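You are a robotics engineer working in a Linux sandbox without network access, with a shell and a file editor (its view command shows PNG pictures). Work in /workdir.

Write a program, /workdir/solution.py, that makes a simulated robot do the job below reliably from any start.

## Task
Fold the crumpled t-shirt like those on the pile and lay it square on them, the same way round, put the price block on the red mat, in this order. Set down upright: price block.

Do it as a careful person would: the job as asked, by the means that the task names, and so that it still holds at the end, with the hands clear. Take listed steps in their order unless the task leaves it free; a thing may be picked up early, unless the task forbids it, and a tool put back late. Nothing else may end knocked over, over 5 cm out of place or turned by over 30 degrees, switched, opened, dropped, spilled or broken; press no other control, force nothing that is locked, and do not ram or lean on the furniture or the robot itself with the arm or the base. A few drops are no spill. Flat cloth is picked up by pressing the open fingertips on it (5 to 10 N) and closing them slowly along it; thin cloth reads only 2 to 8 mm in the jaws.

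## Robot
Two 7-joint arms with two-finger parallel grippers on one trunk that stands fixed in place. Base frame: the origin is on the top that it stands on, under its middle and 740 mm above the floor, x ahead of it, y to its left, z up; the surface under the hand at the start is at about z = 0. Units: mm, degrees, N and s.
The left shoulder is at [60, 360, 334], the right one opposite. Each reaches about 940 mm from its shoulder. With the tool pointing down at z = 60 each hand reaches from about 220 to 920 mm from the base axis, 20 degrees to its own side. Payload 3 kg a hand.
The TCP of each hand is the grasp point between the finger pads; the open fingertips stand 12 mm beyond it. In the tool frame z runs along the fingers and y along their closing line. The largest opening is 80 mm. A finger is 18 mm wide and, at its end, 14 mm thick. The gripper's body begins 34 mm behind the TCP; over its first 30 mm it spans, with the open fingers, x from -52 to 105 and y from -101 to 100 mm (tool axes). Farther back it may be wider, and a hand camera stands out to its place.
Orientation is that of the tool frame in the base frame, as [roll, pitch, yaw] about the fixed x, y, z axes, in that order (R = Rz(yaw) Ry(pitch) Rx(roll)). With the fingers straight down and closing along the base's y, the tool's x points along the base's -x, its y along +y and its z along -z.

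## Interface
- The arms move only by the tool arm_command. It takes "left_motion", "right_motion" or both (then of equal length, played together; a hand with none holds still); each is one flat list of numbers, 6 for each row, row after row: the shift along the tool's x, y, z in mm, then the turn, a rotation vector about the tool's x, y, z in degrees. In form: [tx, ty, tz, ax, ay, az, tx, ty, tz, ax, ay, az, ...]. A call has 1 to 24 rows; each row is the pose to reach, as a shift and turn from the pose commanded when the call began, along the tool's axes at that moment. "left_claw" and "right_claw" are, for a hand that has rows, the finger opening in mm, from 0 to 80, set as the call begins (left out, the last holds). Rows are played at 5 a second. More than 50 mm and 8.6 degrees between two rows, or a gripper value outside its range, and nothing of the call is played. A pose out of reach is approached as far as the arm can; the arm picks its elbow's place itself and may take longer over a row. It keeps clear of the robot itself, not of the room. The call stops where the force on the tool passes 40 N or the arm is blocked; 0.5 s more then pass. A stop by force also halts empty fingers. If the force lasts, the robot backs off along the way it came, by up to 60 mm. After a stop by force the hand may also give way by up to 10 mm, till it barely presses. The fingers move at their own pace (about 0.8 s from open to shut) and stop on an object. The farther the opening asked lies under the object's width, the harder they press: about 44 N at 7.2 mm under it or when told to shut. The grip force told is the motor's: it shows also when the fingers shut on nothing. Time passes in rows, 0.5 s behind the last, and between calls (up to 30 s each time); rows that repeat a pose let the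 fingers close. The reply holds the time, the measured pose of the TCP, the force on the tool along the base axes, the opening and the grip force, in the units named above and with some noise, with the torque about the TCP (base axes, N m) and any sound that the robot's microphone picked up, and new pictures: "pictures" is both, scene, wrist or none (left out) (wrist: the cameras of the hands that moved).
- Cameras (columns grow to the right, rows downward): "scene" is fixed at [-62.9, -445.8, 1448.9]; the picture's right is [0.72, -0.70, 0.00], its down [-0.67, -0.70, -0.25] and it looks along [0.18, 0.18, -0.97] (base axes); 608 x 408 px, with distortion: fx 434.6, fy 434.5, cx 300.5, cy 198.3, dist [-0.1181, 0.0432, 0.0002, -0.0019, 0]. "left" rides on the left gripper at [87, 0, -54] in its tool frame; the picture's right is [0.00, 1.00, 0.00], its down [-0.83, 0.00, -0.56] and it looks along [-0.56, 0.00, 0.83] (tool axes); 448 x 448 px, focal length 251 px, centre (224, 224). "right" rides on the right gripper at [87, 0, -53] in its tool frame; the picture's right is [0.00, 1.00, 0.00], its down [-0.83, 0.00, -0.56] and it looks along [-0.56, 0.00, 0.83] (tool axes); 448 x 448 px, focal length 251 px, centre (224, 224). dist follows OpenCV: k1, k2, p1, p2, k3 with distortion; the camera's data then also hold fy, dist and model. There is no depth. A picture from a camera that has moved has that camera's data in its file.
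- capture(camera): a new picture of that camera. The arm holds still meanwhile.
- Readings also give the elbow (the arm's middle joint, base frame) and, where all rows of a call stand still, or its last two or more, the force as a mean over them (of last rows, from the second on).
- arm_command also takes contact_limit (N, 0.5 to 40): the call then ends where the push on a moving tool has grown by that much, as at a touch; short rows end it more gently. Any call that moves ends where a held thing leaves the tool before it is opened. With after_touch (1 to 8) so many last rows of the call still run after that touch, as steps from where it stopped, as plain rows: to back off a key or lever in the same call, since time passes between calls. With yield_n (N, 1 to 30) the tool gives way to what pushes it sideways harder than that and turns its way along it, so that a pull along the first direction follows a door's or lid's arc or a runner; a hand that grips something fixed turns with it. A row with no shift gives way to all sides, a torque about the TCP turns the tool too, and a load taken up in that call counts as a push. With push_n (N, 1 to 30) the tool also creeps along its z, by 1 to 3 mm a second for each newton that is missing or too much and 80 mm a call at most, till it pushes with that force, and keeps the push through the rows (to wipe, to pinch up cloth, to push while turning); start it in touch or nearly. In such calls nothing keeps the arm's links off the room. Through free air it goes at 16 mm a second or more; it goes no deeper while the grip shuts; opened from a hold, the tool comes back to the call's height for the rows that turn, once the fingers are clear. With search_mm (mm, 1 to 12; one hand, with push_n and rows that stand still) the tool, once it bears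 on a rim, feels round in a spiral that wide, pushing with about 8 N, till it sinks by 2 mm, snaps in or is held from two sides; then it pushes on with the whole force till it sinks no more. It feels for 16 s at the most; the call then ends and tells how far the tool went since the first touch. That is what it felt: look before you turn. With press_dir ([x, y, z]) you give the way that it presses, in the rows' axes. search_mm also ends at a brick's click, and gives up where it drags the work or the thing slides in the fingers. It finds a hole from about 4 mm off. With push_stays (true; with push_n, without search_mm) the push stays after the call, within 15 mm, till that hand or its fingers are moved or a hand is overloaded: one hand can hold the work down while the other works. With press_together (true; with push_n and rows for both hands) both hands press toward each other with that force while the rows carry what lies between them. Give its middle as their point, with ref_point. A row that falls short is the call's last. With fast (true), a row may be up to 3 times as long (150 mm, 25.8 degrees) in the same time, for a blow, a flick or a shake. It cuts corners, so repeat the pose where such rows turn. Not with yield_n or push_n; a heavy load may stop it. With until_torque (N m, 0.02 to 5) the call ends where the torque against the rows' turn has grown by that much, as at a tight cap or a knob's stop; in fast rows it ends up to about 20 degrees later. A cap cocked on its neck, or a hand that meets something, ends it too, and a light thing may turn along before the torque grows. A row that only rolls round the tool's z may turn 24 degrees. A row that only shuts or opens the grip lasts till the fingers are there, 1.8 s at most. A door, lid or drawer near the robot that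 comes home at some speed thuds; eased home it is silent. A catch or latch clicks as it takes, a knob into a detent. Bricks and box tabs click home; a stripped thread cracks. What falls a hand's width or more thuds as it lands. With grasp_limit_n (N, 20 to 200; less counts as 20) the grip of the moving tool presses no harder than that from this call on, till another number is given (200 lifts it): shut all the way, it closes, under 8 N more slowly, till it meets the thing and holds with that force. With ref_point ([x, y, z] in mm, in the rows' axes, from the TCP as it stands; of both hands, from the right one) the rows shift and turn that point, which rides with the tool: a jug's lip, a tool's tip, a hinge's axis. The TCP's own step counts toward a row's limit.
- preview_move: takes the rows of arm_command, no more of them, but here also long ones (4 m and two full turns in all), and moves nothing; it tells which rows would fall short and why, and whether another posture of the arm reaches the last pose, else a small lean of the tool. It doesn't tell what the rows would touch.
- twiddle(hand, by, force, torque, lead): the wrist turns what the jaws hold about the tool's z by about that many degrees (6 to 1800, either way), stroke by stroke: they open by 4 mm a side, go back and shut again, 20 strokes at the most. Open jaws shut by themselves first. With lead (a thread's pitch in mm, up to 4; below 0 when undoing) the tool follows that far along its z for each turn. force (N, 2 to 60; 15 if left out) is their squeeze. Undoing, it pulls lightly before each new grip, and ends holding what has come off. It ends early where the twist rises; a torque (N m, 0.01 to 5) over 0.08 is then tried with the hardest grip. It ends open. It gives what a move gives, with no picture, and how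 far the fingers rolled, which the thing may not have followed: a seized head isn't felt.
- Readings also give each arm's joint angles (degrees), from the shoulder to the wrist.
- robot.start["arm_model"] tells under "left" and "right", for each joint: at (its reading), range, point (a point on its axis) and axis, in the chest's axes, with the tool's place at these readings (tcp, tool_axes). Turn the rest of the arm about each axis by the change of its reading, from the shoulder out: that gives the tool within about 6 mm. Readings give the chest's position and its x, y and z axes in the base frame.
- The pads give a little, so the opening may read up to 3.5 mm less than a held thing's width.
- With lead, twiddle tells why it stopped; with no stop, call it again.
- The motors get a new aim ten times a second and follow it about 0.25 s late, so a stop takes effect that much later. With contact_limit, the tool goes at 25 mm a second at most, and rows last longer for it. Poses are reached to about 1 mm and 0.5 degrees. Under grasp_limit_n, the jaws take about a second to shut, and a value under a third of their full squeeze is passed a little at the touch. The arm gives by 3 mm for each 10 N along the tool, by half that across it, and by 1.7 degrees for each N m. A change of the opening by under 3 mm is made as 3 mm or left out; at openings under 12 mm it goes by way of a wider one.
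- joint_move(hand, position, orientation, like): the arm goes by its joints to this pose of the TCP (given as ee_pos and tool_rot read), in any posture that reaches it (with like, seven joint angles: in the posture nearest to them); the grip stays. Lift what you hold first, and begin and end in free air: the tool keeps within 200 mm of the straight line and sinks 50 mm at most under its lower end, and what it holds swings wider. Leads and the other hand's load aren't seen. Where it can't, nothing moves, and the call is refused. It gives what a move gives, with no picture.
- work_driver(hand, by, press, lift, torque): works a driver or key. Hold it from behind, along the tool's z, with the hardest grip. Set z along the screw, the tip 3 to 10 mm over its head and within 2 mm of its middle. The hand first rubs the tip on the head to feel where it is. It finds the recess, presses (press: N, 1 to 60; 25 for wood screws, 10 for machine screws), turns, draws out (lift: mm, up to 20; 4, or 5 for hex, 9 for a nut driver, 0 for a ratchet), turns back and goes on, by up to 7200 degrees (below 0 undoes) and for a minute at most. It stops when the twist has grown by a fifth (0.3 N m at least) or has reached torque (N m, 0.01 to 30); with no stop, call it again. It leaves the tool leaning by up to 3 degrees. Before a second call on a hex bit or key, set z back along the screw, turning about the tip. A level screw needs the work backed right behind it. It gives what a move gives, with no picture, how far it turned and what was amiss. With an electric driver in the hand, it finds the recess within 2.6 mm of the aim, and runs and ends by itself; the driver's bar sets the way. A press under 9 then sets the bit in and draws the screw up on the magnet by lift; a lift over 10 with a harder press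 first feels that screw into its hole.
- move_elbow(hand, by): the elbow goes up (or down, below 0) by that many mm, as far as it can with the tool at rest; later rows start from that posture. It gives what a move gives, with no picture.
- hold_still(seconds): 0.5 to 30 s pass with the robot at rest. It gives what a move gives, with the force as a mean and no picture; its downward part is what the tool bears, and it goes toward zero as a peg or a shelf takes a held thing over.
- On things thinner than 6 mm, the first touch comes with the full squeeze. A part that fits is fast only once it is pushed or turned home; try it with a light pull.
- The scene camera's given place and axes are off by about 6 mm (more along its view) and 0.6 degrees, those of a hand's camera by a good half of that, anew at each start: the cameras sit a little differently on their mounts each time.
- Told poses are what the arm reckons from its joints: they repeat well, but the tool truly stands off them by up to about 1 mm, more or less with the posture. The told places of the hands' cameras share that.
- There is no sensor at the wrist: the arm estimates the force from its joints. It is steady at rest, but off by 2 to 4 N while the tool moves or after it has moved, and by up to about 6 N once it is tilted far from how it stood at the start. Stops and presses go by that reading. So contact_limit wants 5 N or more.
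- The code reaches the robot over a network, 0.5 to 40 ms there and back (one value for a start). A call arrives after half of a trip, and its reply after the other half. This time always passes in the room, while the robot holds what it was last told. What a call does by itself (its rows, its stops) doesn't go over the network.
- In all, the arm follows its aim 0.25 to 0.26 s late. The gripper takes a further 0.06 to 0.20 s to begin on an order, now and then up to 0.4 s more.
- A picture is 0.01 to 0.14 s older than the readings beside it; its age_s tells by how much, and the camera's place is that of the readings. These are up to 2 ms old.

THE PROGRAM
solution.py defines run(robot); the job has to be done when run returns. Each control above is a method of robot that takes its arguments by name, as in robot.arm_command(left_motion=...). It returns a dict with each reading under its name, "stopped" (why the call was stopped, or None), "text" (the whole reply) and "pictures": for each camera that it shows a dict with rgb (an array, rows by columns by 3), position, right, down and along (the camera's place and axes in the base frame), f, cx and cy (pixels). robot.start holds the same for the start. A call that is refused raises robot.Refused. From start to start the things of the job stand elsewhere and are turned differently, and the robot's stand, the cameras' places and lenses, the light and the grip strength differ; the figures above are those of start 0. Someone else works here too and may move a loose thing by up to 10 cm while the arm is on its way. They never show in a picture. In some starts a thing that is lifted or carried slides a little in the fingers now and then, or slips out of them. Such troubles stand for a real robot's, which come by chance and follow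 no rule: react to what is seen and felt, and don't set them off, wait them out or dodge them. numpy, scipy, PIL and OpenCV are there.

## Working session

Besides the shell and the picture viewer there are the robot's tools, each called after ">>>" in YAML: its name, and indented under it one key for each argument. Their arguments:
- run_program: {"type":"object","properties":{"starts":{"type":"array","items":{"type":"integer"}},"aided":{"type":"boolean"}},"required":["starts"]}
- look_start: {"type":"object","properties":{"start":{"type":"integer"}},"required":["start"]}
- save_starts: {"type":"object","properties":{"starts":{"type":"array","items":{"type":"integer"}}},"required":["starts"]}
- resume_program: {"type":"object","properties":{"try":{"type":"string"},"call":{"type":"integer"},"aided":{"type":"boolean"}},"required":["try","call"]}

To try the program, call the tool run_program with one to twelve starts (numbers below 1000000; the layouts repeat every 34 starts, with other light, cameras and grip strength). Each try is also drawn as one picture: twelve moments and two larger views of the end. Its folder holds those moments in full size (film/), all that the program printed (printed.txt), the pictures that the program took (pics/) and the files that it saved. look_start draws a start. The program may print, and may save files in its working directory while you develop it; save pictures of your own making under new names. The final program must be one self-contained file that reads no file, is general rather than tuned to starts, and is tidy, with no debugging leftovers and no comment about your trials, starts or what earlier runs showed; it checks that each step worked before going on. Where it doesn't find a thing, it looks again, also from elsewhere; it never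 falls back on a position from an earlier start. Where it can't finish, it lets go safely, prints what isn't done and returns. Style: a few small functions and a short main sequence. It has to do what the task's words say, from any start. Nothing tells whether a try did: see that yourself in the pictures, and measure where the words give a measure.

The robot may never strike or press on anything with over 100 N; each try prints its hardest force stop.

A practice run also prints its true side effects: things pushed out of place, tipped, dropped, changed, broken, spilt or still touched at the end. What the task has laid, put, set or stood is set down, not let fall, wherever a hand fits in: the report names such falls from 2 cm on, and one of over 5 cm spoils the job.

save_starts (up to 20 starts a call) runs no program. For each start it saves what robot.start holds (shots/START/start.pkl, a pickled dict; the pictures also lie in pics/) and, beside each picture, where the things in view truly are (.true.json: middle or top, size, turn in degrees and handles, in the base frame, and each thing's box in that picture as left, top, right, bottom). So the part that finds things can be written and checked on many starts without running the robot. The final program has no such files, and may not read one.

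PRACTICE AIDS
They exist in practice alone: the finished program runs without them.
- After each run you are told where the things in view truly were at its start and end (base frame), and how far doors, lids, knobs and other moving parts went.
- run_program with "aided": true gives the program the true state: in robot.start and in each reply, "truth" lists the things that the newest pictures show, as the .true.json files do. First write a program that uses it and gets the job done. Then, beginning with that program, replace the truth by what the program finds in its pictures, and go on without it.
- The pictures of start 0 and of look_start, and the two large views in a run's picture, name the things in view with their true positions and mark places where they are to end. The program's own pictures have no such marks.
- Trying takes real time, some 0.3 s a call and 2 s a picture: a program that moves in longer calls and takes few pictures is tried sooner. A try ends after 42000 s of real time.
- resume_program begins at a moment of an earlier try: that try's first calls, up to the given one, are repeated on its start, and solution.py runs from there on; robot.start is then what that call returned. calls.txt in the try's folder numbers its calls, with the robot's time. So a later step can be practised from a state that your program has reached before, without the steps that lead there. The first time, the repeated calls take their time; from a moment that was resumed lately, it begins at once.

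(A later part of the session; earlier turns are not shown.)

View /workdir/tmp/v.jpg

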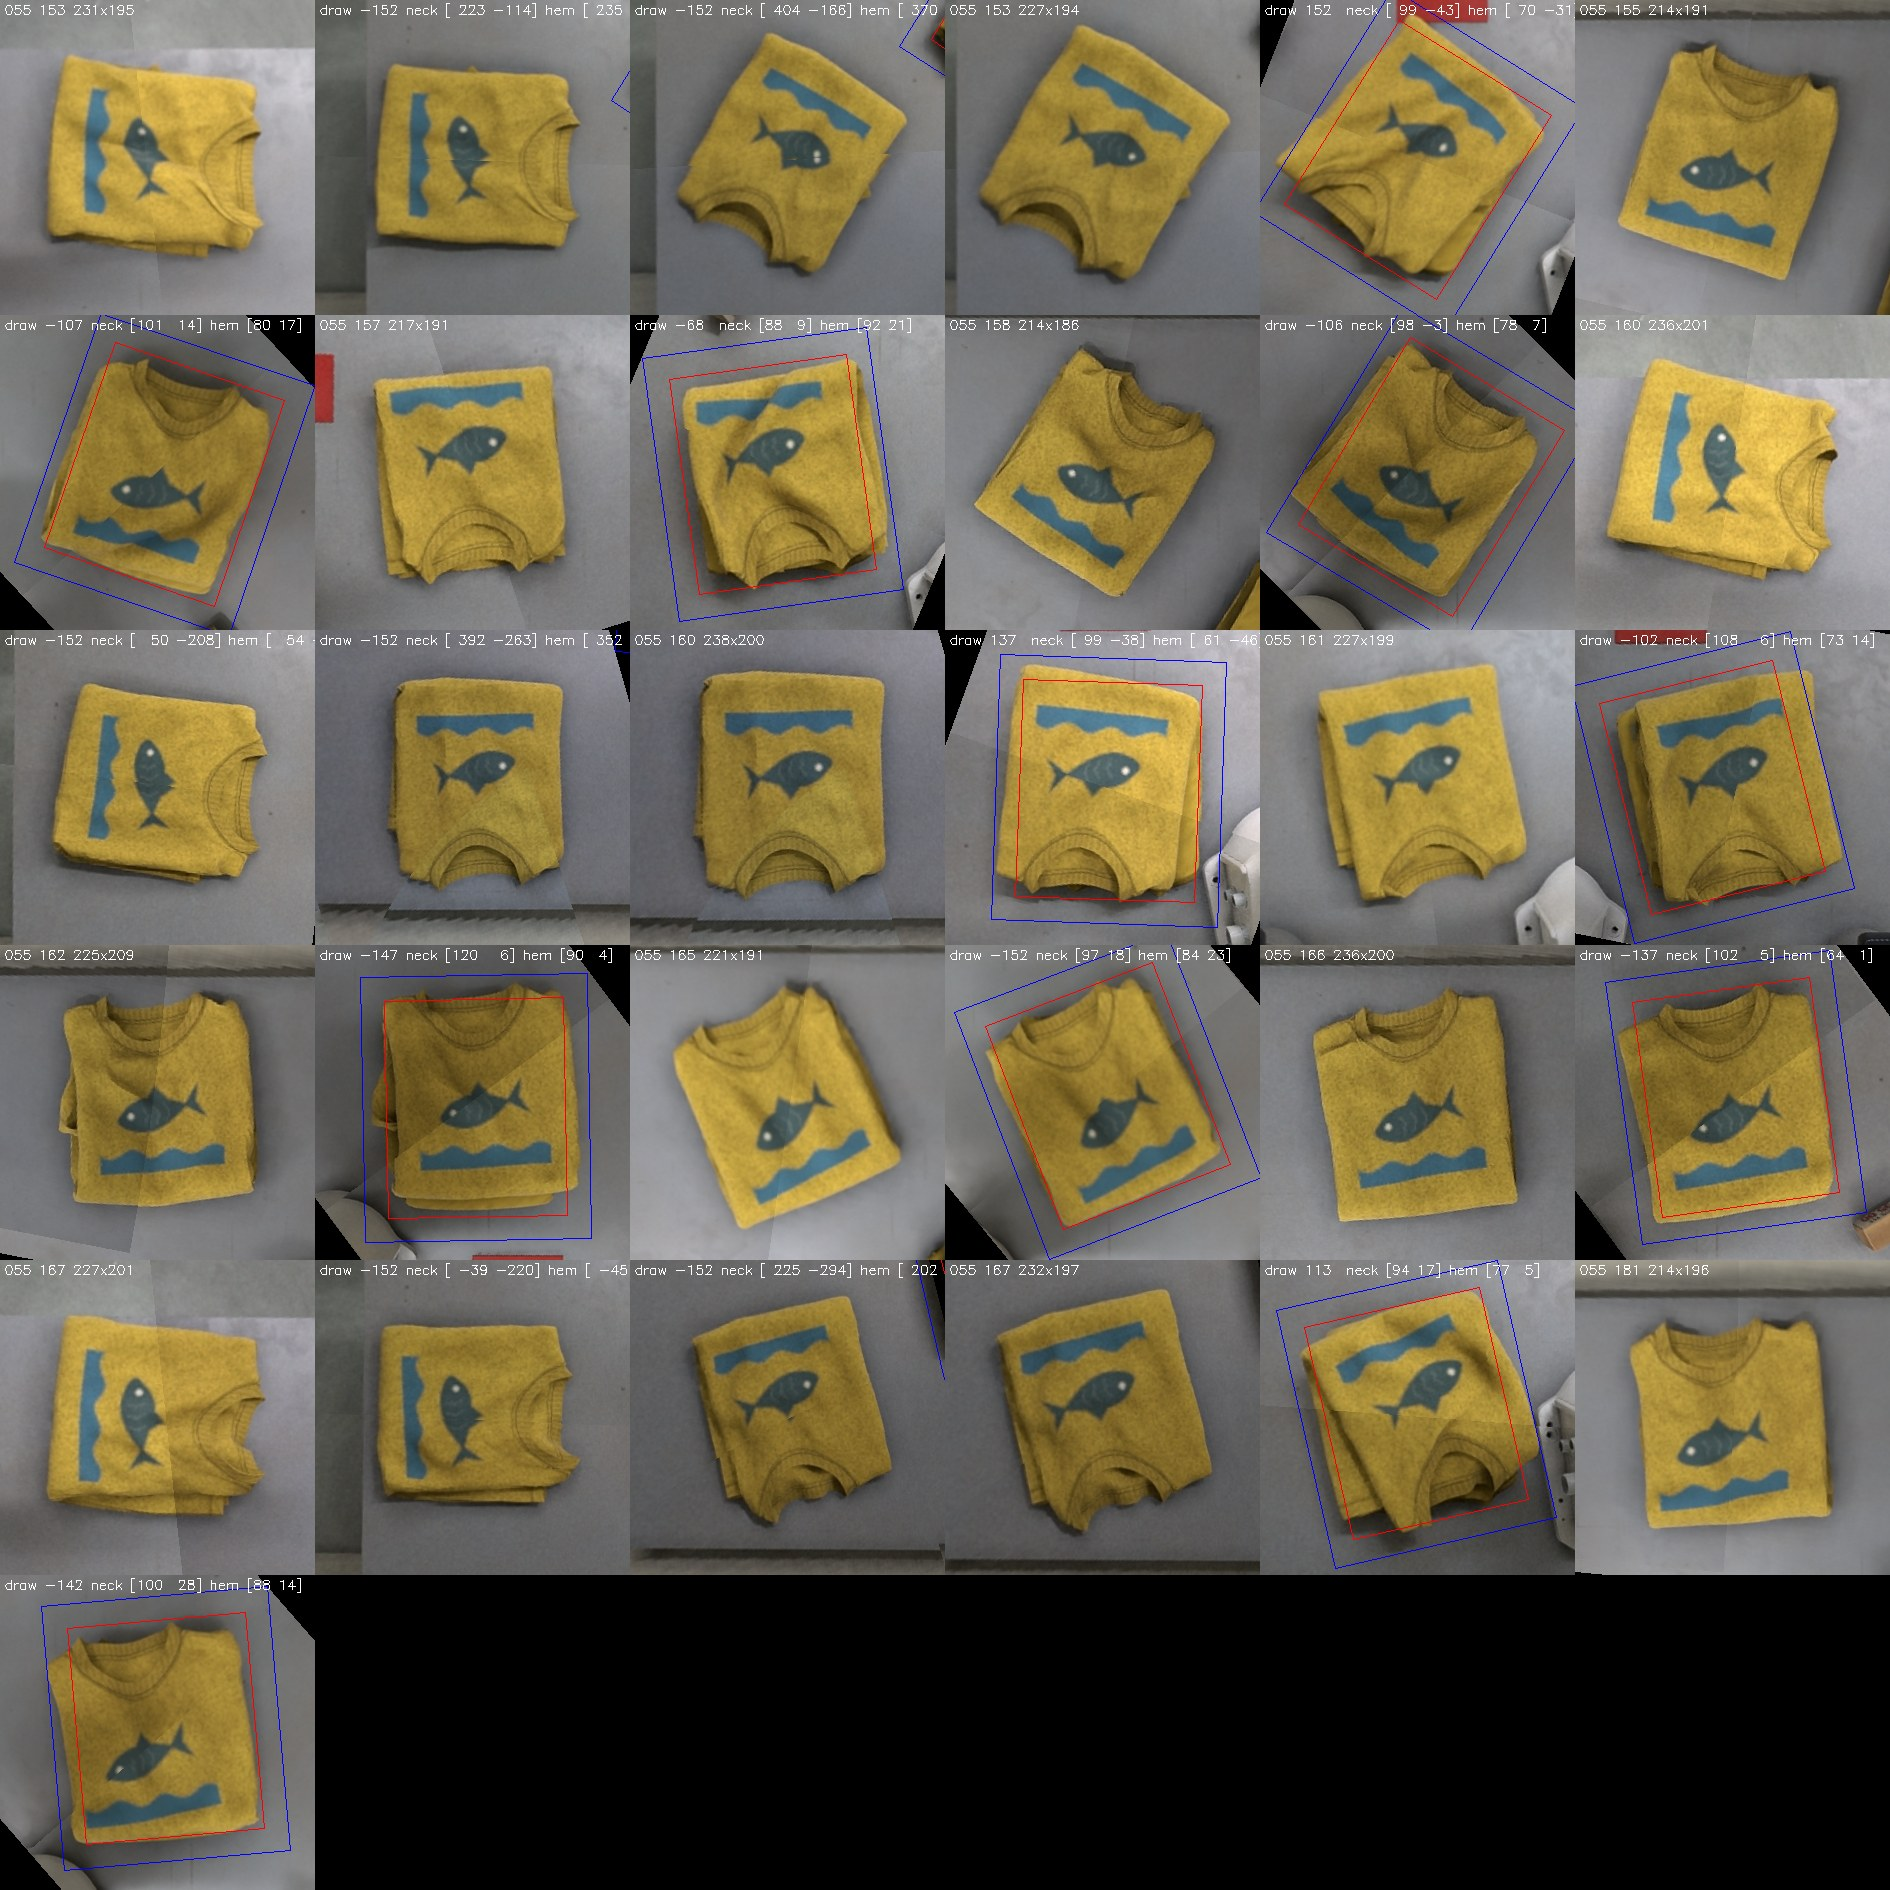

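```bash
cd /workdir; wc -l dev/*.py; cat dev/a_geo.py
```

```text
  382 dev/a_geo.py
  130 dev/b_see.py
  681 dev/c_steps.py
   51 dev/h_log.py
   38 dev/kin.py
   22 dev/main.py
    1 dev/model.py
   39 dev/r0.py
   26 dev/r1.py
   27 dev/r10.py
   28 dev/r2.py
   19 dev/r3.py
   11 dev/r4.py
    6 dev/r5.py
   32 dev/r6.py
    3 dev/r7.py
   41 dev/r7lib.py
   19 dev/r8.py
   19 dev/r9.py
 1575 total
"""Fold the crumpled t-shirt, lay it on the pile, and put the price block on the red mat.

A station holds a pose for one hand or both. A hand's pose is (x, y, z, yaw, lean x, lean y): yaw is the heading that its camera looks toward,
the jaws close across it, and the fingers lean from straight down by so many degrees toward x and y.
"""
import re
from contextlib import suppress
from itertools import permutations, product

import cv2
import numpy as np
from numpy.linalg import norm
from scipy import ndimage
from scipy.optimize import least_squares
from scipy.spatial.transform import Rotation

HANDS = ('left', 'right')
SIDE = {'left': 1, 'right': -1}
SHOULDER = {hand: np.array([60.0, 360.0 * SIDE[hand]]) for hand in HANDS}
POLE = np.zeros(2)      # the camera pole on the robot's trunk
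TIP = 12                # mm from the TCP to the fingertips
UPPER, FORE = 326.6, 392.8          # lengths of the upper arm and the forearm
KINKS = (14.6, 12.1)                # how far each of them is cranked, in degrees
# The joint angles to keep within; the second keeps the elbows from reaching far behind the robot.
JOINTS = np.array([(-150, 150), (-52, 90), (-1, 1), (60, 164), (-1, 1), (-20, 170), (-200, 110)]).T
# Balls that enclose a hand, in its tool frame, and the radii of these and of the balls on the wrist and forearm.
HAND = np.array([(0, -68, -67), (0, 68, -67), (82, 0, -60), (0, 0, -67), (0, 0, -135), (0, 0, -215)])
RADII = np.array([40, 40, 35, 42, 52, 62, 62, 55, 58, 66, 80])
BEHIND, AHEAD = -255, 675           # no part of an arm goes farther back or ahead than this
TABLE = (740, 1040)                 # the table's depth, and how far to the side it is used
PADS = np.array([0, 31.5, 104.9])           # the finger pads' place before a rightly mounted hand camera
FINGER_ROW = 284        # the hand's own fingers fill a wrist picture from this row on
# The feet of the pole and of the arms, as circles.
FEET = [((0, 0), 50)] + [((x, y * side), radius) for x, y, radius in ((60, 360, 73), (60, 435, 18), (-20, 360, 84)) for side in (1, -1)]
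# Colours, as lowest hue, highest hue and least saturation.
YELLOW, PRINT, WOOD, RED = (36, 65, 0.42), (150, 215, 0.2), (14, 35, 0.22), (345, 372, 0.4)
BLOCK, MAT = (60, 30, 34), (110, 75, 3)     # length, width and height
FLAT = np.array([437, 322])                 # the flat shirt with its collar, without its sleeves
STRIP = np.array([425, 189])                # the shirt with both sides folded in
HEAVY = np.array([-2, -8])                  # the folded shirt's centre of weight, from its middle
RIM = np.array([p for p in product(np.linspace(-0.5, 0.5, 9), repeat=2) if max(map(abs, p)) == 0.5])


class Failed(Exception):
    """A step did not work."""


# ---------------------------------------------------------------- geometry

def way(angle):
    return np.array([np.cos(np.radians(angle)), np.sin(np.radians(angle))])


def heading(vector):
    return np.degrees(np.arctan2(vector[1], vector[0]))


def wrap(angle):
    return (angle + 180) % 360 - 180


class Frame:
    """Axes on the table: s runs toward the heading `angle`, t to the left of it."""

    def __init__(self, origin, angle):
        self.origin, self.angle = np.array(origin, float), angle
        self.axes = np.array([way(angle), way(angle + 90)])

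    def at(self, s, t=0.0):
        return self.origin + np.array([s, t]) @ self.axes

    def of(self, points):
        return (points - self.origin) @ self.axes.T


def route(start, goal, bend=None, count=8):
    """Frames from one frame to another, on a curve that leans toward the place `bend`."""
    bend = (start.origin + goal.origin) / 2 if bend is None else bend
    return [Frame((1 - k) ** 2 * start.origin + 2 * k * (1 - k) * bend + k ** 2 * goal.origin,
                  start.angle + k * wrap(goal.angle - start.angle)) for k in np.linspace(0, 1, count)]


def cramp(places, least):
    """How much nearer than `least` these places for a hand are to the pole or an arm's foot."""
    return np.maximum(least - norm(np.array(places)[:, None] - [POLE, *SHOULDER.values()], axis=2), 0).sum()


def rotation(pose):
    upright = Rotation.from_euler('xz', pose[..., [3, 3]] * [0, 1] + 180, degrees=True)
    return Rotation.from_rotvec(pose[..., [5, 4, 4]] * [1, -1, 0], degrees=True) * upright


def raised(station, by):
    return {hand: pose + [0, 0, by, 0, 0, 0] for hand, pose in station.items()}


def apart(a, b):
    """How far two poses are apart, counted in steps of 12 mm or 4 degrees."""
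    return max(norm(a[:3] - b[:3]) / 12, np.degrees((rotation(a).inv() * rotation(b)).magnitude()) / 4)


def wrist_turn(hand, xy, yaw):
    """The yaw equal to `yaw` that lies nearest the middle of the wrist's range at xy."""
    middle = heading(xy - SHOULDER[hand]) - 45 * SIDE[hand]
    return middle + wrap(yaw - middle)


def ring(point, centre, least, most=np.inf):
    """The nearest place to `point` that is between least and most from `centre`."""
    distance = norm(point - centre) + 1e-9
    return centre + (point - centre) * np.clip(distance, least, most) / distance


def skeleton(hand, poses):
    """For each pose, roughly: the joint angles with the elbow straight up, and the middles of the arm's balls."""
    tool, shoulder = rotation(poses).as_matrix(), np.r_[SHOULDER[hand], 334]
    balls = poses[:, None, :3] + HAND @ tool.transpose(0, 2, 1)
    top = poses[:, :3] - 207 * tool[:, :, 2] - shoulder
    turn = heading(top.T)
    pitch = heading([-tool[:, 2, 2], (tool[:, :2, 2].T * way(turn)).sum(axis=0)])
    wrist = np.array([norm(top[:, :2], axis=1), top[:, 2]]) - 88 * way(pitch)
    reach = np.clip(norm(wrist, axis=0), 100, 715)
    lift = heading(wrist) + np.degrees(np.arccos((UPPER ** 2 + reach ** 2 - FORE ** 2) / (2 * UPPER * reach)))
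    bend = np.degrees(np.arccos((reach ** 2 - UPPER ** 2 - FORE ** 2) / (2 * UPPER * FORE))) + sum(KINKS) + reach - norm(wrist, axis=0)
    tilt, elbow = 90 - KINKS[0] - lift, UPPER * way(lift)
    arm = []
    for part, inward in ((0, 0), (0.05, 70), (0.3, 35), (0.6, 0), (1, 0)):
        out, up = wrist + part * (elbow - wrist)
        arm.append(shoulder + np.r_[out * way(turn) + inward * way(turn - 90 * SIDE[hand]), [up]].T)
    joints = [-SIDE[hand] * turn, tilt, 0 * turn, bend, 0 * turn, 180 - pitch - tilt - bend, SIDE[hand] * (poses[:, 3] - turn)]
    return np.transpose(joints), np.hstack([balls, np.stack(arm, axis=1)])


def faults(poses, pile=None):
    """For rows of poses: how far, in mm, the arms would pass each of their limits or cut into each other or what is round them."""
    parts, bodies = [], []
    for hand, rows in poses.items():
        joints, balls = skeleton(hand, np.atleast_2d(rows))
        parts += [2.5 * abs(joints - np.clip(joints, *JOINTS)), 3 * (RADII + 15 - balls[..., 2]), 3 * (RADII + balls[..., 0] - AHEAD),
                  RADII - balls[..., 0] + BEHIND, RADII + 35 - norm(balls[..., :2] - POLE, axis=-1)]
        parts += [np.minimum(RADII + (80 if owner == hand else 94) - norm(balls[..., :2] - foot, axis=-1), 430 - balls[..., 2])
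                  for owner, foot in SHOULDER.items()]
        if pile:
            parts.append(3 * (RADII + 10 - norm(np.maximum([pile.gap(balls[..., :2]), balls[..., 2] - pile.top - 9], 0), axis=0)))
        bodies.append(balls)
    if len(bodies) == 2:
        parts.append((RADII[:, None] + RADII + 35 - norm(bodies[0][:, :, None] - bodies[1][:, None], axis=-1)).max(axis=2))
    return np.maximum(np.hstack(parts), 0)


def strain(poses, pile=None):
    return norm(faults(poses, pile), axis=1).max()


def eased(stations, level=0, pile=None, steady=1):
    """The stations with the hands leaned as little and as evenly as frees them of strain.

    At the first `level` stations no lean along a closing line is added, so that both fingertips still reach the table.
    The more `steady`, the less the lean across that line changes; such a change twists the cloth in the jaws.
    """
    plain = np.array([list(station.values()) for station in stations])
    axes = np.stack([way(plain[..., 3] + quarter) for quarter in (0, 90)])
    axes[1, :, :level] = 0

    def posed(leans):
        added = np.einsum('...sha,axsh->...shx', leans, axes)
        return plain + np.concatenate([np.zeros(added.shape[:-1] + (4,)), added], axis=-1)

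    def misfits(rows):
        leans = rows.reshape(len(rows), len(plain), -1, 2)
        poses = posed(leans).reshape(-1, *plain.shape[1:])
        parts = faults(dict(zip(stations[0], poses.transpose(1, 0, 2))), pile), leans * [0.5, 1.2], np.diff(leans, axis=1) * [steady, 1]
        return np.hstack([part.reshape(len(rows), -1) for part in parts])

    size = 2 * plain[..., 0].size
    best = least_squares(lambda x: misfits(x[None])[0], np.zeros(size), lambda x: (misfits(x + np.eye(size)) - misfits(x[None])).T,
                         bounds=(-42, 42), x_scale=10, ftol=0.003, max_nfev=15).x
    return [dict(zip(stations[0], poses)) for poses in posed(best.reshape(len(plain), -1, 2))]


def leaned(station):
    return eased([station])[0]


def divided(stations, step):
    """Rows through the stations (each a pose for every hand), at most `step` mm and 8 degrees apart."""
    rows = []
    for a, b in zip(stations, stations[1:]):
        count = max(max(norm(b[h][:3] - a[h][:3]) / step, norm(b[h][3:] - a[h][3:]) / 7.5, 1) for h in b)
        count = int(np.ceil(count))
        rows += [{h: a[h] + (b[h] - a[h]) * i / count for h in b} for i in range(1, count + 1)]
    return rows


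def swing(hand, start, goal):
    """Poses on the way that a hand takes round its shoulder when the arm goes by its joints."""
    ends = [pose[:2] - SHOULDER[hand] for pose in (start, goal)]
    poses = np.linspace(start, goal, 16)
    poses[:, :2] = SHOULDER[hand] + (np.linspace(*map(norm, ends), 16) * way(np.linspace(*map(heading, ends), 16))).T
    return poses


def stops(hand, start, goal):
    """The poses that take a hand to the goal. An arc that is wide, or bulges toward a wall ahead, is cut into smaller ones."""
    arc = swing(hand, start, goal)
    fronts = (skeleton(hand, arc)[1][..., 0] + RADII).max(axis=1)
    bulge = fronts - max(fronts[0], fronts[-1], AHEAD - 50)
    if bulge.max() < 12 and norm(arc[8, :2] - (start[:2] + goal[:2]) / 2) < 180 or norm(start[:2] - goal[:2]) < 120:
        return [goal]
    middle = leaned({hand: arc[8] - [max(bulge[8], 0), 0, 0, 0, 0, 0]})[hand]
    return stops(hand, start, middle) + stops(hand, middle, goal)


def rest(hand):
    return np.array([330, 640 * SIDE[hand], 480, -90 * SIDE[hand], 0, 15 * SIDE[hand]], float)


def over(station, by=100):
    """The station raised, its hands drawn away from each other, from the pole and from the other arm's foot."""
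    station = raised(station, by)
    middle, spread = np.mean([pose[:2] for pose in station.values()], axis=0), 100 * (len(station) - 1)
    for _, (hand, pose) in product(range(3), station.items()):
        pose[:2] = ring(ring(ring(pose[:2], middle, spread), SHOULDER[hand] * [1, -1], 300), POLE, 215)
    return leaned(station)


# ---------------------------------------------------------------- the arms

class Arms:
    def __init__(self, robot):
        self.robot, self.reading, self.claws = robot, robot.start, {}
        self.mounts = {hand: mount_error(robot.start['pictures'][hand]) for hand in HANDS}

    def shots(self, hands=HANDS):
        """A picture from each of the hands, with its camera's place put right."""
        pictures = [self.robot.capture(camera=hand)['pictures'][hand] for hand in hands]
        return [{**p, 'position': p['position'] + self.mounts[hand] @ np.array([p['right'], p['down'], p['along']])}
                for hand, p in zip(hands, pictures)]

    def pose(self, hand):
        turn = Rotation.from_euler('xyz', self.reading[hand + '_tool_rot'], degrees=True)
        fingers = turn.apply([0, 0, 1])
        lean = way(heading(fingers)) * np.degrees(np.arccos(np.clip(-fingers[2], -1, 1)))
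        upright = Rotation.from_rotvec([-lean[1], lean[0], 0], degrees=True) * turn
        place = np.array(self.reading[hand + '_ee_pos'], float)
        return np.r_[place, wrist_turn(hand, place[:2], heading(upright.apply([-1, 0, 0]))), lean]

    def poses(self, hands=HANDS):
        return {hand: self.pose(hand) for hand in hands}

    def opening(self, hand):
        return self.reading[hand + '_opening']

    def holds(self, hand):
        return self.claws.get(hand + '_claw') == 0 and self.opening(hand) > 1.2

    def motions(self, rows):
        """The rows as arm_command takes them: shifts and turns along the tools' present axes."""
        result = {}
        for hand, now in self.poses(rows[0]).items():
            back = rotation(now).inv()
            shifts = back.apply([row[hand][:3] - now[:3] for row in rows])
            turns = np.array([(back * rotation(row[hand])).as_rotvec(degrees=True) for row in rows])
            for last, turn in zip(turns, turns[1:]):
                if norm(turn - last) > 180:
                    turn -= 360 * turn / norm(turn)
            result[hand + '_motion'] = np.hstack([shifts, turns]).ravel().tolist()
        return result

    def shortfall(self, stations):
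        """How far the arms would fall short of the stations, in mm or in thirds of a degree."""
        some = [stations[i] for i in np.unique(np.linspace(0, len(stations) - 1, 24).round().astype(int))]
        text = self.robot.preview_move(**self.motions(some))['text']
        misses = [max(float(mm), 3 * float(turn), 1) for mm, turn in re.findall(r'short by ([\d.]+) mm and ([\d.]+)', text)]
        return max(misses, default=np.inf) if 'short' in text else 0

    def play(self, rows, claw=None, **options):
        """Play the rows; tell whether the hands got to the last one."""
        claws = {} if claw is None else {
            hand + '_claw': float(min(width, 80)) for hand, width in zip(rows[0], np.broadcast_to(claw, len(rows[0])))}
        self.claws.update(claws)
        for first in range(0, len(rows), 24):
            part = rows[first:first + 24]
            self.reading = self.robot.arm_command(**self.motions(part), **claws, **options)
            if self.reading['stopped'] or any(apart(self.pose(h), pose) > 1 for h, pose in part[-1].items()):
                return False
        return True

    def move(self, stations, step=45, **options):
        if not self.play(divided([self.poses(stations[0])] + stations, step), **options):
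            raise Failed('an arm did not get there: %s' % (self.reading['stopped'] or 'out of reach'))

    def travel(self, goal):
        """Take the hands to the goal one at a time, by their joints. One that has no goal, or is in the way, goes to rest."""
        goal = {hand: goal.get(hand, rest(hand)) for hand in HANDS}
        orders = [[(a, first), (b, second), (b, goal[b]), (a, goal[a])] for a, b in permutations(HANDS)
                  for first, second in ((goal[a], goal[b]), (rest(a), goal[b]), (rest(a), rest(b)))]
        for order in sorted(orders, key=self.crowding):
            with suppress(self.robot.Refused):
                if all(self.reach(hand, pose) for hand, pose in order):
                    return
        raise Failed('there is no free way for the arms')

    def draw_in(self):
        """Bring a hand that is far out in toward its shoulder, so that it sweeps no wide arc."""
        for hand, pose in self.poses().items():
            if norm(pose[:2] - SHOULDER[hand]) > 480:
                with suppress(self.robot.Refused):
                    self.reach(hand, np.r_[ring(pose[:2], SHOULDER[hand], 0, 430), max(pose[2], 400), pose[3], 0, 0])

    def crowding(self, order):
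        now, total = self.poses(), 0
        for hand, pose in order:
            if abs(pose - now[hand]).max() > 3:
                legs = [now[hand], *stops(hand, now[hand], pose)]
                arc = np.vstack([swing(hand, *leg) for leg in zip(legs, legs[1:])])
                total += 5 + strain({**{h: np.tile(p, (len(arc), 1)) for h, p in now.items()}, hand: arc})
            now[hand] = pose
        return total

    def reach(self, hand, pose):
        """Go to the pose by the joints; tell whether the hand got there."""
        for stop in stops(hand, self.pose(hand), pose):
            if abs(stop - self.pose(hand)).max() > 3:
                self.reading = self.robot.joint_move(
                    hand=hand, position=stop[:3].tolist(), orientation=rotation(stop).as_euler('xyz', degrees=True).tolist(),
                    like=skeleton(hand, stop[None])[0][0].tolist())
                if 'force' in (self.reading['stopped'] or ''):
                    raise Failed('the %s arm has met something' % hand)
        return abs(pose - self.pose(hand)).max() < 8

    def jaws(self, hands, width, **options):
        self.play([self.poses(hands)], claw=width, **options)

    def let_go(self):
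        """Lower what a hand still holds until it touches, open the jaws and lift the hands."""
        holding = list(filter(self.holds, HANDS))
        for z, options in ((140, {}), (20, {'contact_limit': 8})) if holding else ():
            now = self.poses(holding)
            low = leaned({hand: np.r_[pose[:2], min(pose[2], z), pose[3:]] for hand, pose in now.items()})
            self.play(divided([now, low], 30), **options)
        self.jaws(HANDS, 80)
        now = {hand: pose for hand, pose in self.poses().items() if pose[2] < 200}
        if now:
            self.play(divided([now, over(now)], 35))

    def start_on(self, ways):
        """Hover over the start of the easiest of the ways that the arms can follow, and return its stations."""
        least, best = 8.5, None
        for _, stations in sorted(ways, key=lambda option: option[0])[:6]:
            with suppress(Failed):
                self.travel(over(stations[0]))
                short = self.shortfall(stations + [over(stations[-1])])
                if short == 0:
                    return stations
                if short < least:
                    least, best = short, stations
        if best is None:
            raise Failed('the arms cannot reach there')
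        self.travel(over(best[0]))
        return best


def ways_along(tracks, pile, level=1, steady=1):
    """The ways to share out tracks among the hands; each is a measure of its effort and a list of stations.

    A track is a list of (x, y, z, closing direction, lean toward it). At its first `level` points both fingertips touch down.
    """
    options = []
    for hands, flips in product(permutations(HANDS, len(tracks)), product((90, -90), repeat=len(tracks))):
        yaws = [wrist_turn(h, t[0][:2], t[0][3] + flip) - t[0][3] for h, t, flip in zip(hands, tracks, flips)]
        stations = eased([{h: np.r_[p[:3], p[3] + yaw, p[4] * way(p[3])] for h, p, yaw in zip(hands, points, yaws)}
                          for points in zip(*tracks)], level, pile, steady)
        rows = divided([over(stations[0])] + stations + [over(stations[-1])], 30)
        rows = {hand: np.array([row[hand] for row in rows]) for hand in hands}
        worst = strain(rows, pile)
        effort = worst + sum(norm(stations[0][h][4:]) + norm(rows[h][:, 4:], axis=1).max()
                             + 0.04 * norm(rows[h][0, :2] - SHOULDER[h]) for h in hands) / 2
        options.append((effort, worst, stations, (hands[0][0], flips)))
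    options.sort(key=lambda option: option[0])
    log('  ways', [(o[3], round(o[0]), round(o[1])) for o in options[:3]], why(options[0][2], pile))
    return [(effort, stations) for effort, worst, stations, _ in options if worst < 70]
```

```bash
cd /workdir; cat dev/b_see.py
```

```text
# ---------------------------------------------------------------- seeing

def balanced(picture):
    """The picture's colours as floats, with the grey of the table made neutral."""
    rgb = picture['rgb'].astype(np.float32) + 1
    grey = rgb[:FINGER_ROW][(rgb.min(2) > 0.75 * rgb.max(2))[:FINGER_ROW]]
    white = np.median(grey, axis=0) if len(grey) > 2000 else np.ones(3, np.float32)
    return rgb * (white.mean() / white / 256)


def project(picture, points):
    offset = points - np.array(picture['position'])
    depth = np.maximum(offset @ np.array(picture['along']), 1e-3)
    return [(picture['f'] * (offset @ np.array(picture[axis])) / depth + picture[centre]).astype(np.float32)
            for axis, centre in (('right', 'cx'), ('down', 'cy'))]


def mount_error(picture):
    """How far a hand's camera sits from its told place, along its own axes, going by the pads of the open jaws."""
    light = np.log(5 + cv2.GaussianBlur(picture['rgb'].astype(np.float32).mean(axis=2), None, 0.8))
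    pads = []
    for half in (light, light[:, ::-1]):
        tip, face = np.clip(-np.gradient(half, axis=0), -0.2, 0.2), np.clip(np.gradient(half, axis=1), -0.2, 0.2)
        fit = sum(tip[282:322, 105 - k:150 - k] + face[283 + k:323 + k, 105:150] for k in range(10, 27))
        pads.append(np.add(np.unravel_index(cv2.GaussianBlur(fit, None, 1).argmax(), fit.shape), (282, 105)) - 223.5)
    (row_a, column_a), (row_b, column_b) = pads
    seen = np.array([column_a - column_b, row_a + row_b, 2 * picture['f']]) * 40 / -(column_a + column_b)
    return (PADS - seen) * (norm(PADS - seen) < 12)


class Plan:
    """Wrist pictures laid flat on a grid round `centre`, each cell from the camera that sees it most steeply."""

    def __init__(self, pictures, centre, half, cell=2.0, z=3.0):
        self.cell, self.pictures = cell, pictures
        axes = [np.arange(-extent, extent, cell) for extent in np.broadcast_to(half, 2)]
        self.xy = np.stack(np.meshgrid(*axes, indexing='ij'), axis=-1) + centre
        self.rgb, least = np.zeros(self.xy.shape[:2] + (3,), np.float32), np.full(self.xy.shape[:2], np.inf)
        for picture in pictures:
            rgb, seen = self.laid(picture, balanced(picture), z)
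            slant = norm(self.xy - picture['position'][:2], axis=2) / picture['position'][2]
            better = seen & (slant < least)
            self.rgb[better], least[better] = rgb[better], slant[better]
        self.seen = np.isfinite(least)
        self.hue, self.saturation, self.value = cv2.split(cv2.cvtColor(self.rgb, cv2.COLOR_RGB2HSV))

    def laid(self, picture, image, z):
        u, v = project(picture, np.dstack([self.xy, np.broadcast_to(z, self.xy.shape[:2])]))
        return cv2.remap(image, u, v, cv2.INTER_LINEAR), (u > 0) & (u < image.shape[1] - 1) & (v > 0) & (v < FINGER_ROW)

    def colour(self, low, high, saturation):
        return ((self.hue - low) % 360 < high - low) & (self.saturation > saturation) & (self.value > 0.05)

    def printed(self):
        return self.colour(*PRINT)

    def cloth(self):
        yellow = self.colour(*YELLOW)
        near = ndimage.distance_transform_edt(~yellow) * self.cell < 25
        return ndimage.binary_fill_holes(ndimage.binary_closing(yellow | (self.printed() & near)))

    def blobs(self, mask, least):
        """The mask's connected parts of at least `least` square mm, largest first."""
        labels, count = ndimage.label(ndimage.binary_opening(mask))
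        parts = sorted((labels == k for k in range(1, count + 1)), key=np.sum, reverse=True)
        return [part for part in parts if part.sum() * self.cell ** 2 >= least]

    def nearest(self, mask, place, least):
        """The part of the mask, of at least `least` square mm, whose middle is nearest to `place`."""
        parts = self.blobs(mask, least)
        if not parts:
            raise Failed('it is not where it was seen before')
        return min(parts, key=lambda part: norm(self.xy[part].mean(axis=0) - place))

    def heights(self, top=90):
        """The height of every cell, from the parallax between the first two pictures."""
        greys = [np.log(balanced(picture)[:, :, :2].mean(axis=2)) for picture in self.pictures[:2]]
        fine = [np.tanh(12 * (cv2.GaussianBlur(g, None, 0.7) - cv2.GaussianBlur(g, None, 3))) for g in greys]
        levels, window, scores = np.arange(-6.0, top, 1.5), 5 / self.cell, []
        for z in levels:
            a, b = (self.laid(picture, image, z)[0] for picture, image in zip(self.pictures, fine))
            ab, aa, bb = (cv2.GaussianBlur(term, None, window) for term in (a * b, a * a, b * b))
            scores.append(ab / np.sqrt(aa * bb + 1e-6))
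        return ndimage.median_filter(levels[np.argmax(scores, axis=0)], 3)

    def lobes(self, mask):
        """The parts that stick out of the mask's rounded bulk."""
        core = ndimage.distance_transform_edt(mask) * self.cell >= 50
        beyond = ndimage.distance_transform_edt(~core) * self.cell - 50
        return [(part, self.xy[part & (beyond > beyond[part].max() / 2)].mean(axis=0))
                for part in self.blobs(mask & (beyond > 4), 300)]


def front_edge(pictures):
    """How far ahead the table ends: where the colour changes most along a line across it."""
    plan = Plan(pictures, (530, 0), (210, 200), z=0)
    steps = norm(np.median(np.diff(np.log(cv2.GaussianBlur(plan.rgb, None, 1) + 0.02), axis=0), axis=1), axis=1)
    log('front', [(plan.xy[i, 0, 0] + 1, round(float(steps[i]), 3)) for i in np.argsort(-steps) if steps[i] == steps[max(0, i - 6):i + 7].max()][:3])
    return plan.xy[steps.argmax(), 0, 0] + 1


def box(points):
    """The smallest rectangle round the points: a frame at its middle along its longer side, its length and width."""
    centre, size, angle = cv2.minAreaRect(points.astype(np.float32))
    return Frame(centre, angle + 90 * (size[1] > size[0])), max(size), min(size)


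def hem_frame(points, angle, depth, cell=2.0):
    """A frame in the middle of the cloth's square end, facing about `angle`; its width, and how square it is."""
    best = None
    for turn in np.arange(-40, 40.5, 0.5):
        frame = Frame((0, 0), angle + turn)
        st = frame.of(points)
        start = np.partition(st[:, 0], 20)[20]
        across = st[st[:, 0] < start + depth, 1]
        low, high = np.percentile(across, [0.3, 99.7])
        fill = len(across) * cell ** 2 / (depth * (high - low + 2 * cell))
        if best is None or fill > best[2]:
            best = Frame(frame.at(start, (low + high) / 2), frame.angle), high - low + 2 * cell, fill
    return best


def edge(st, along, at, sign, band=10):
    """How far the points st reach toward `sign` across the axis `along`, at the place `at` on that axis."""
    near = st[abs(st[:, along] - at) < band, 1 - along]
    if not len(near):
        raise Failed('the shirt does not lie as expected')
    return sign * (np.percentile(sign * near, 99.5) + 1)
```

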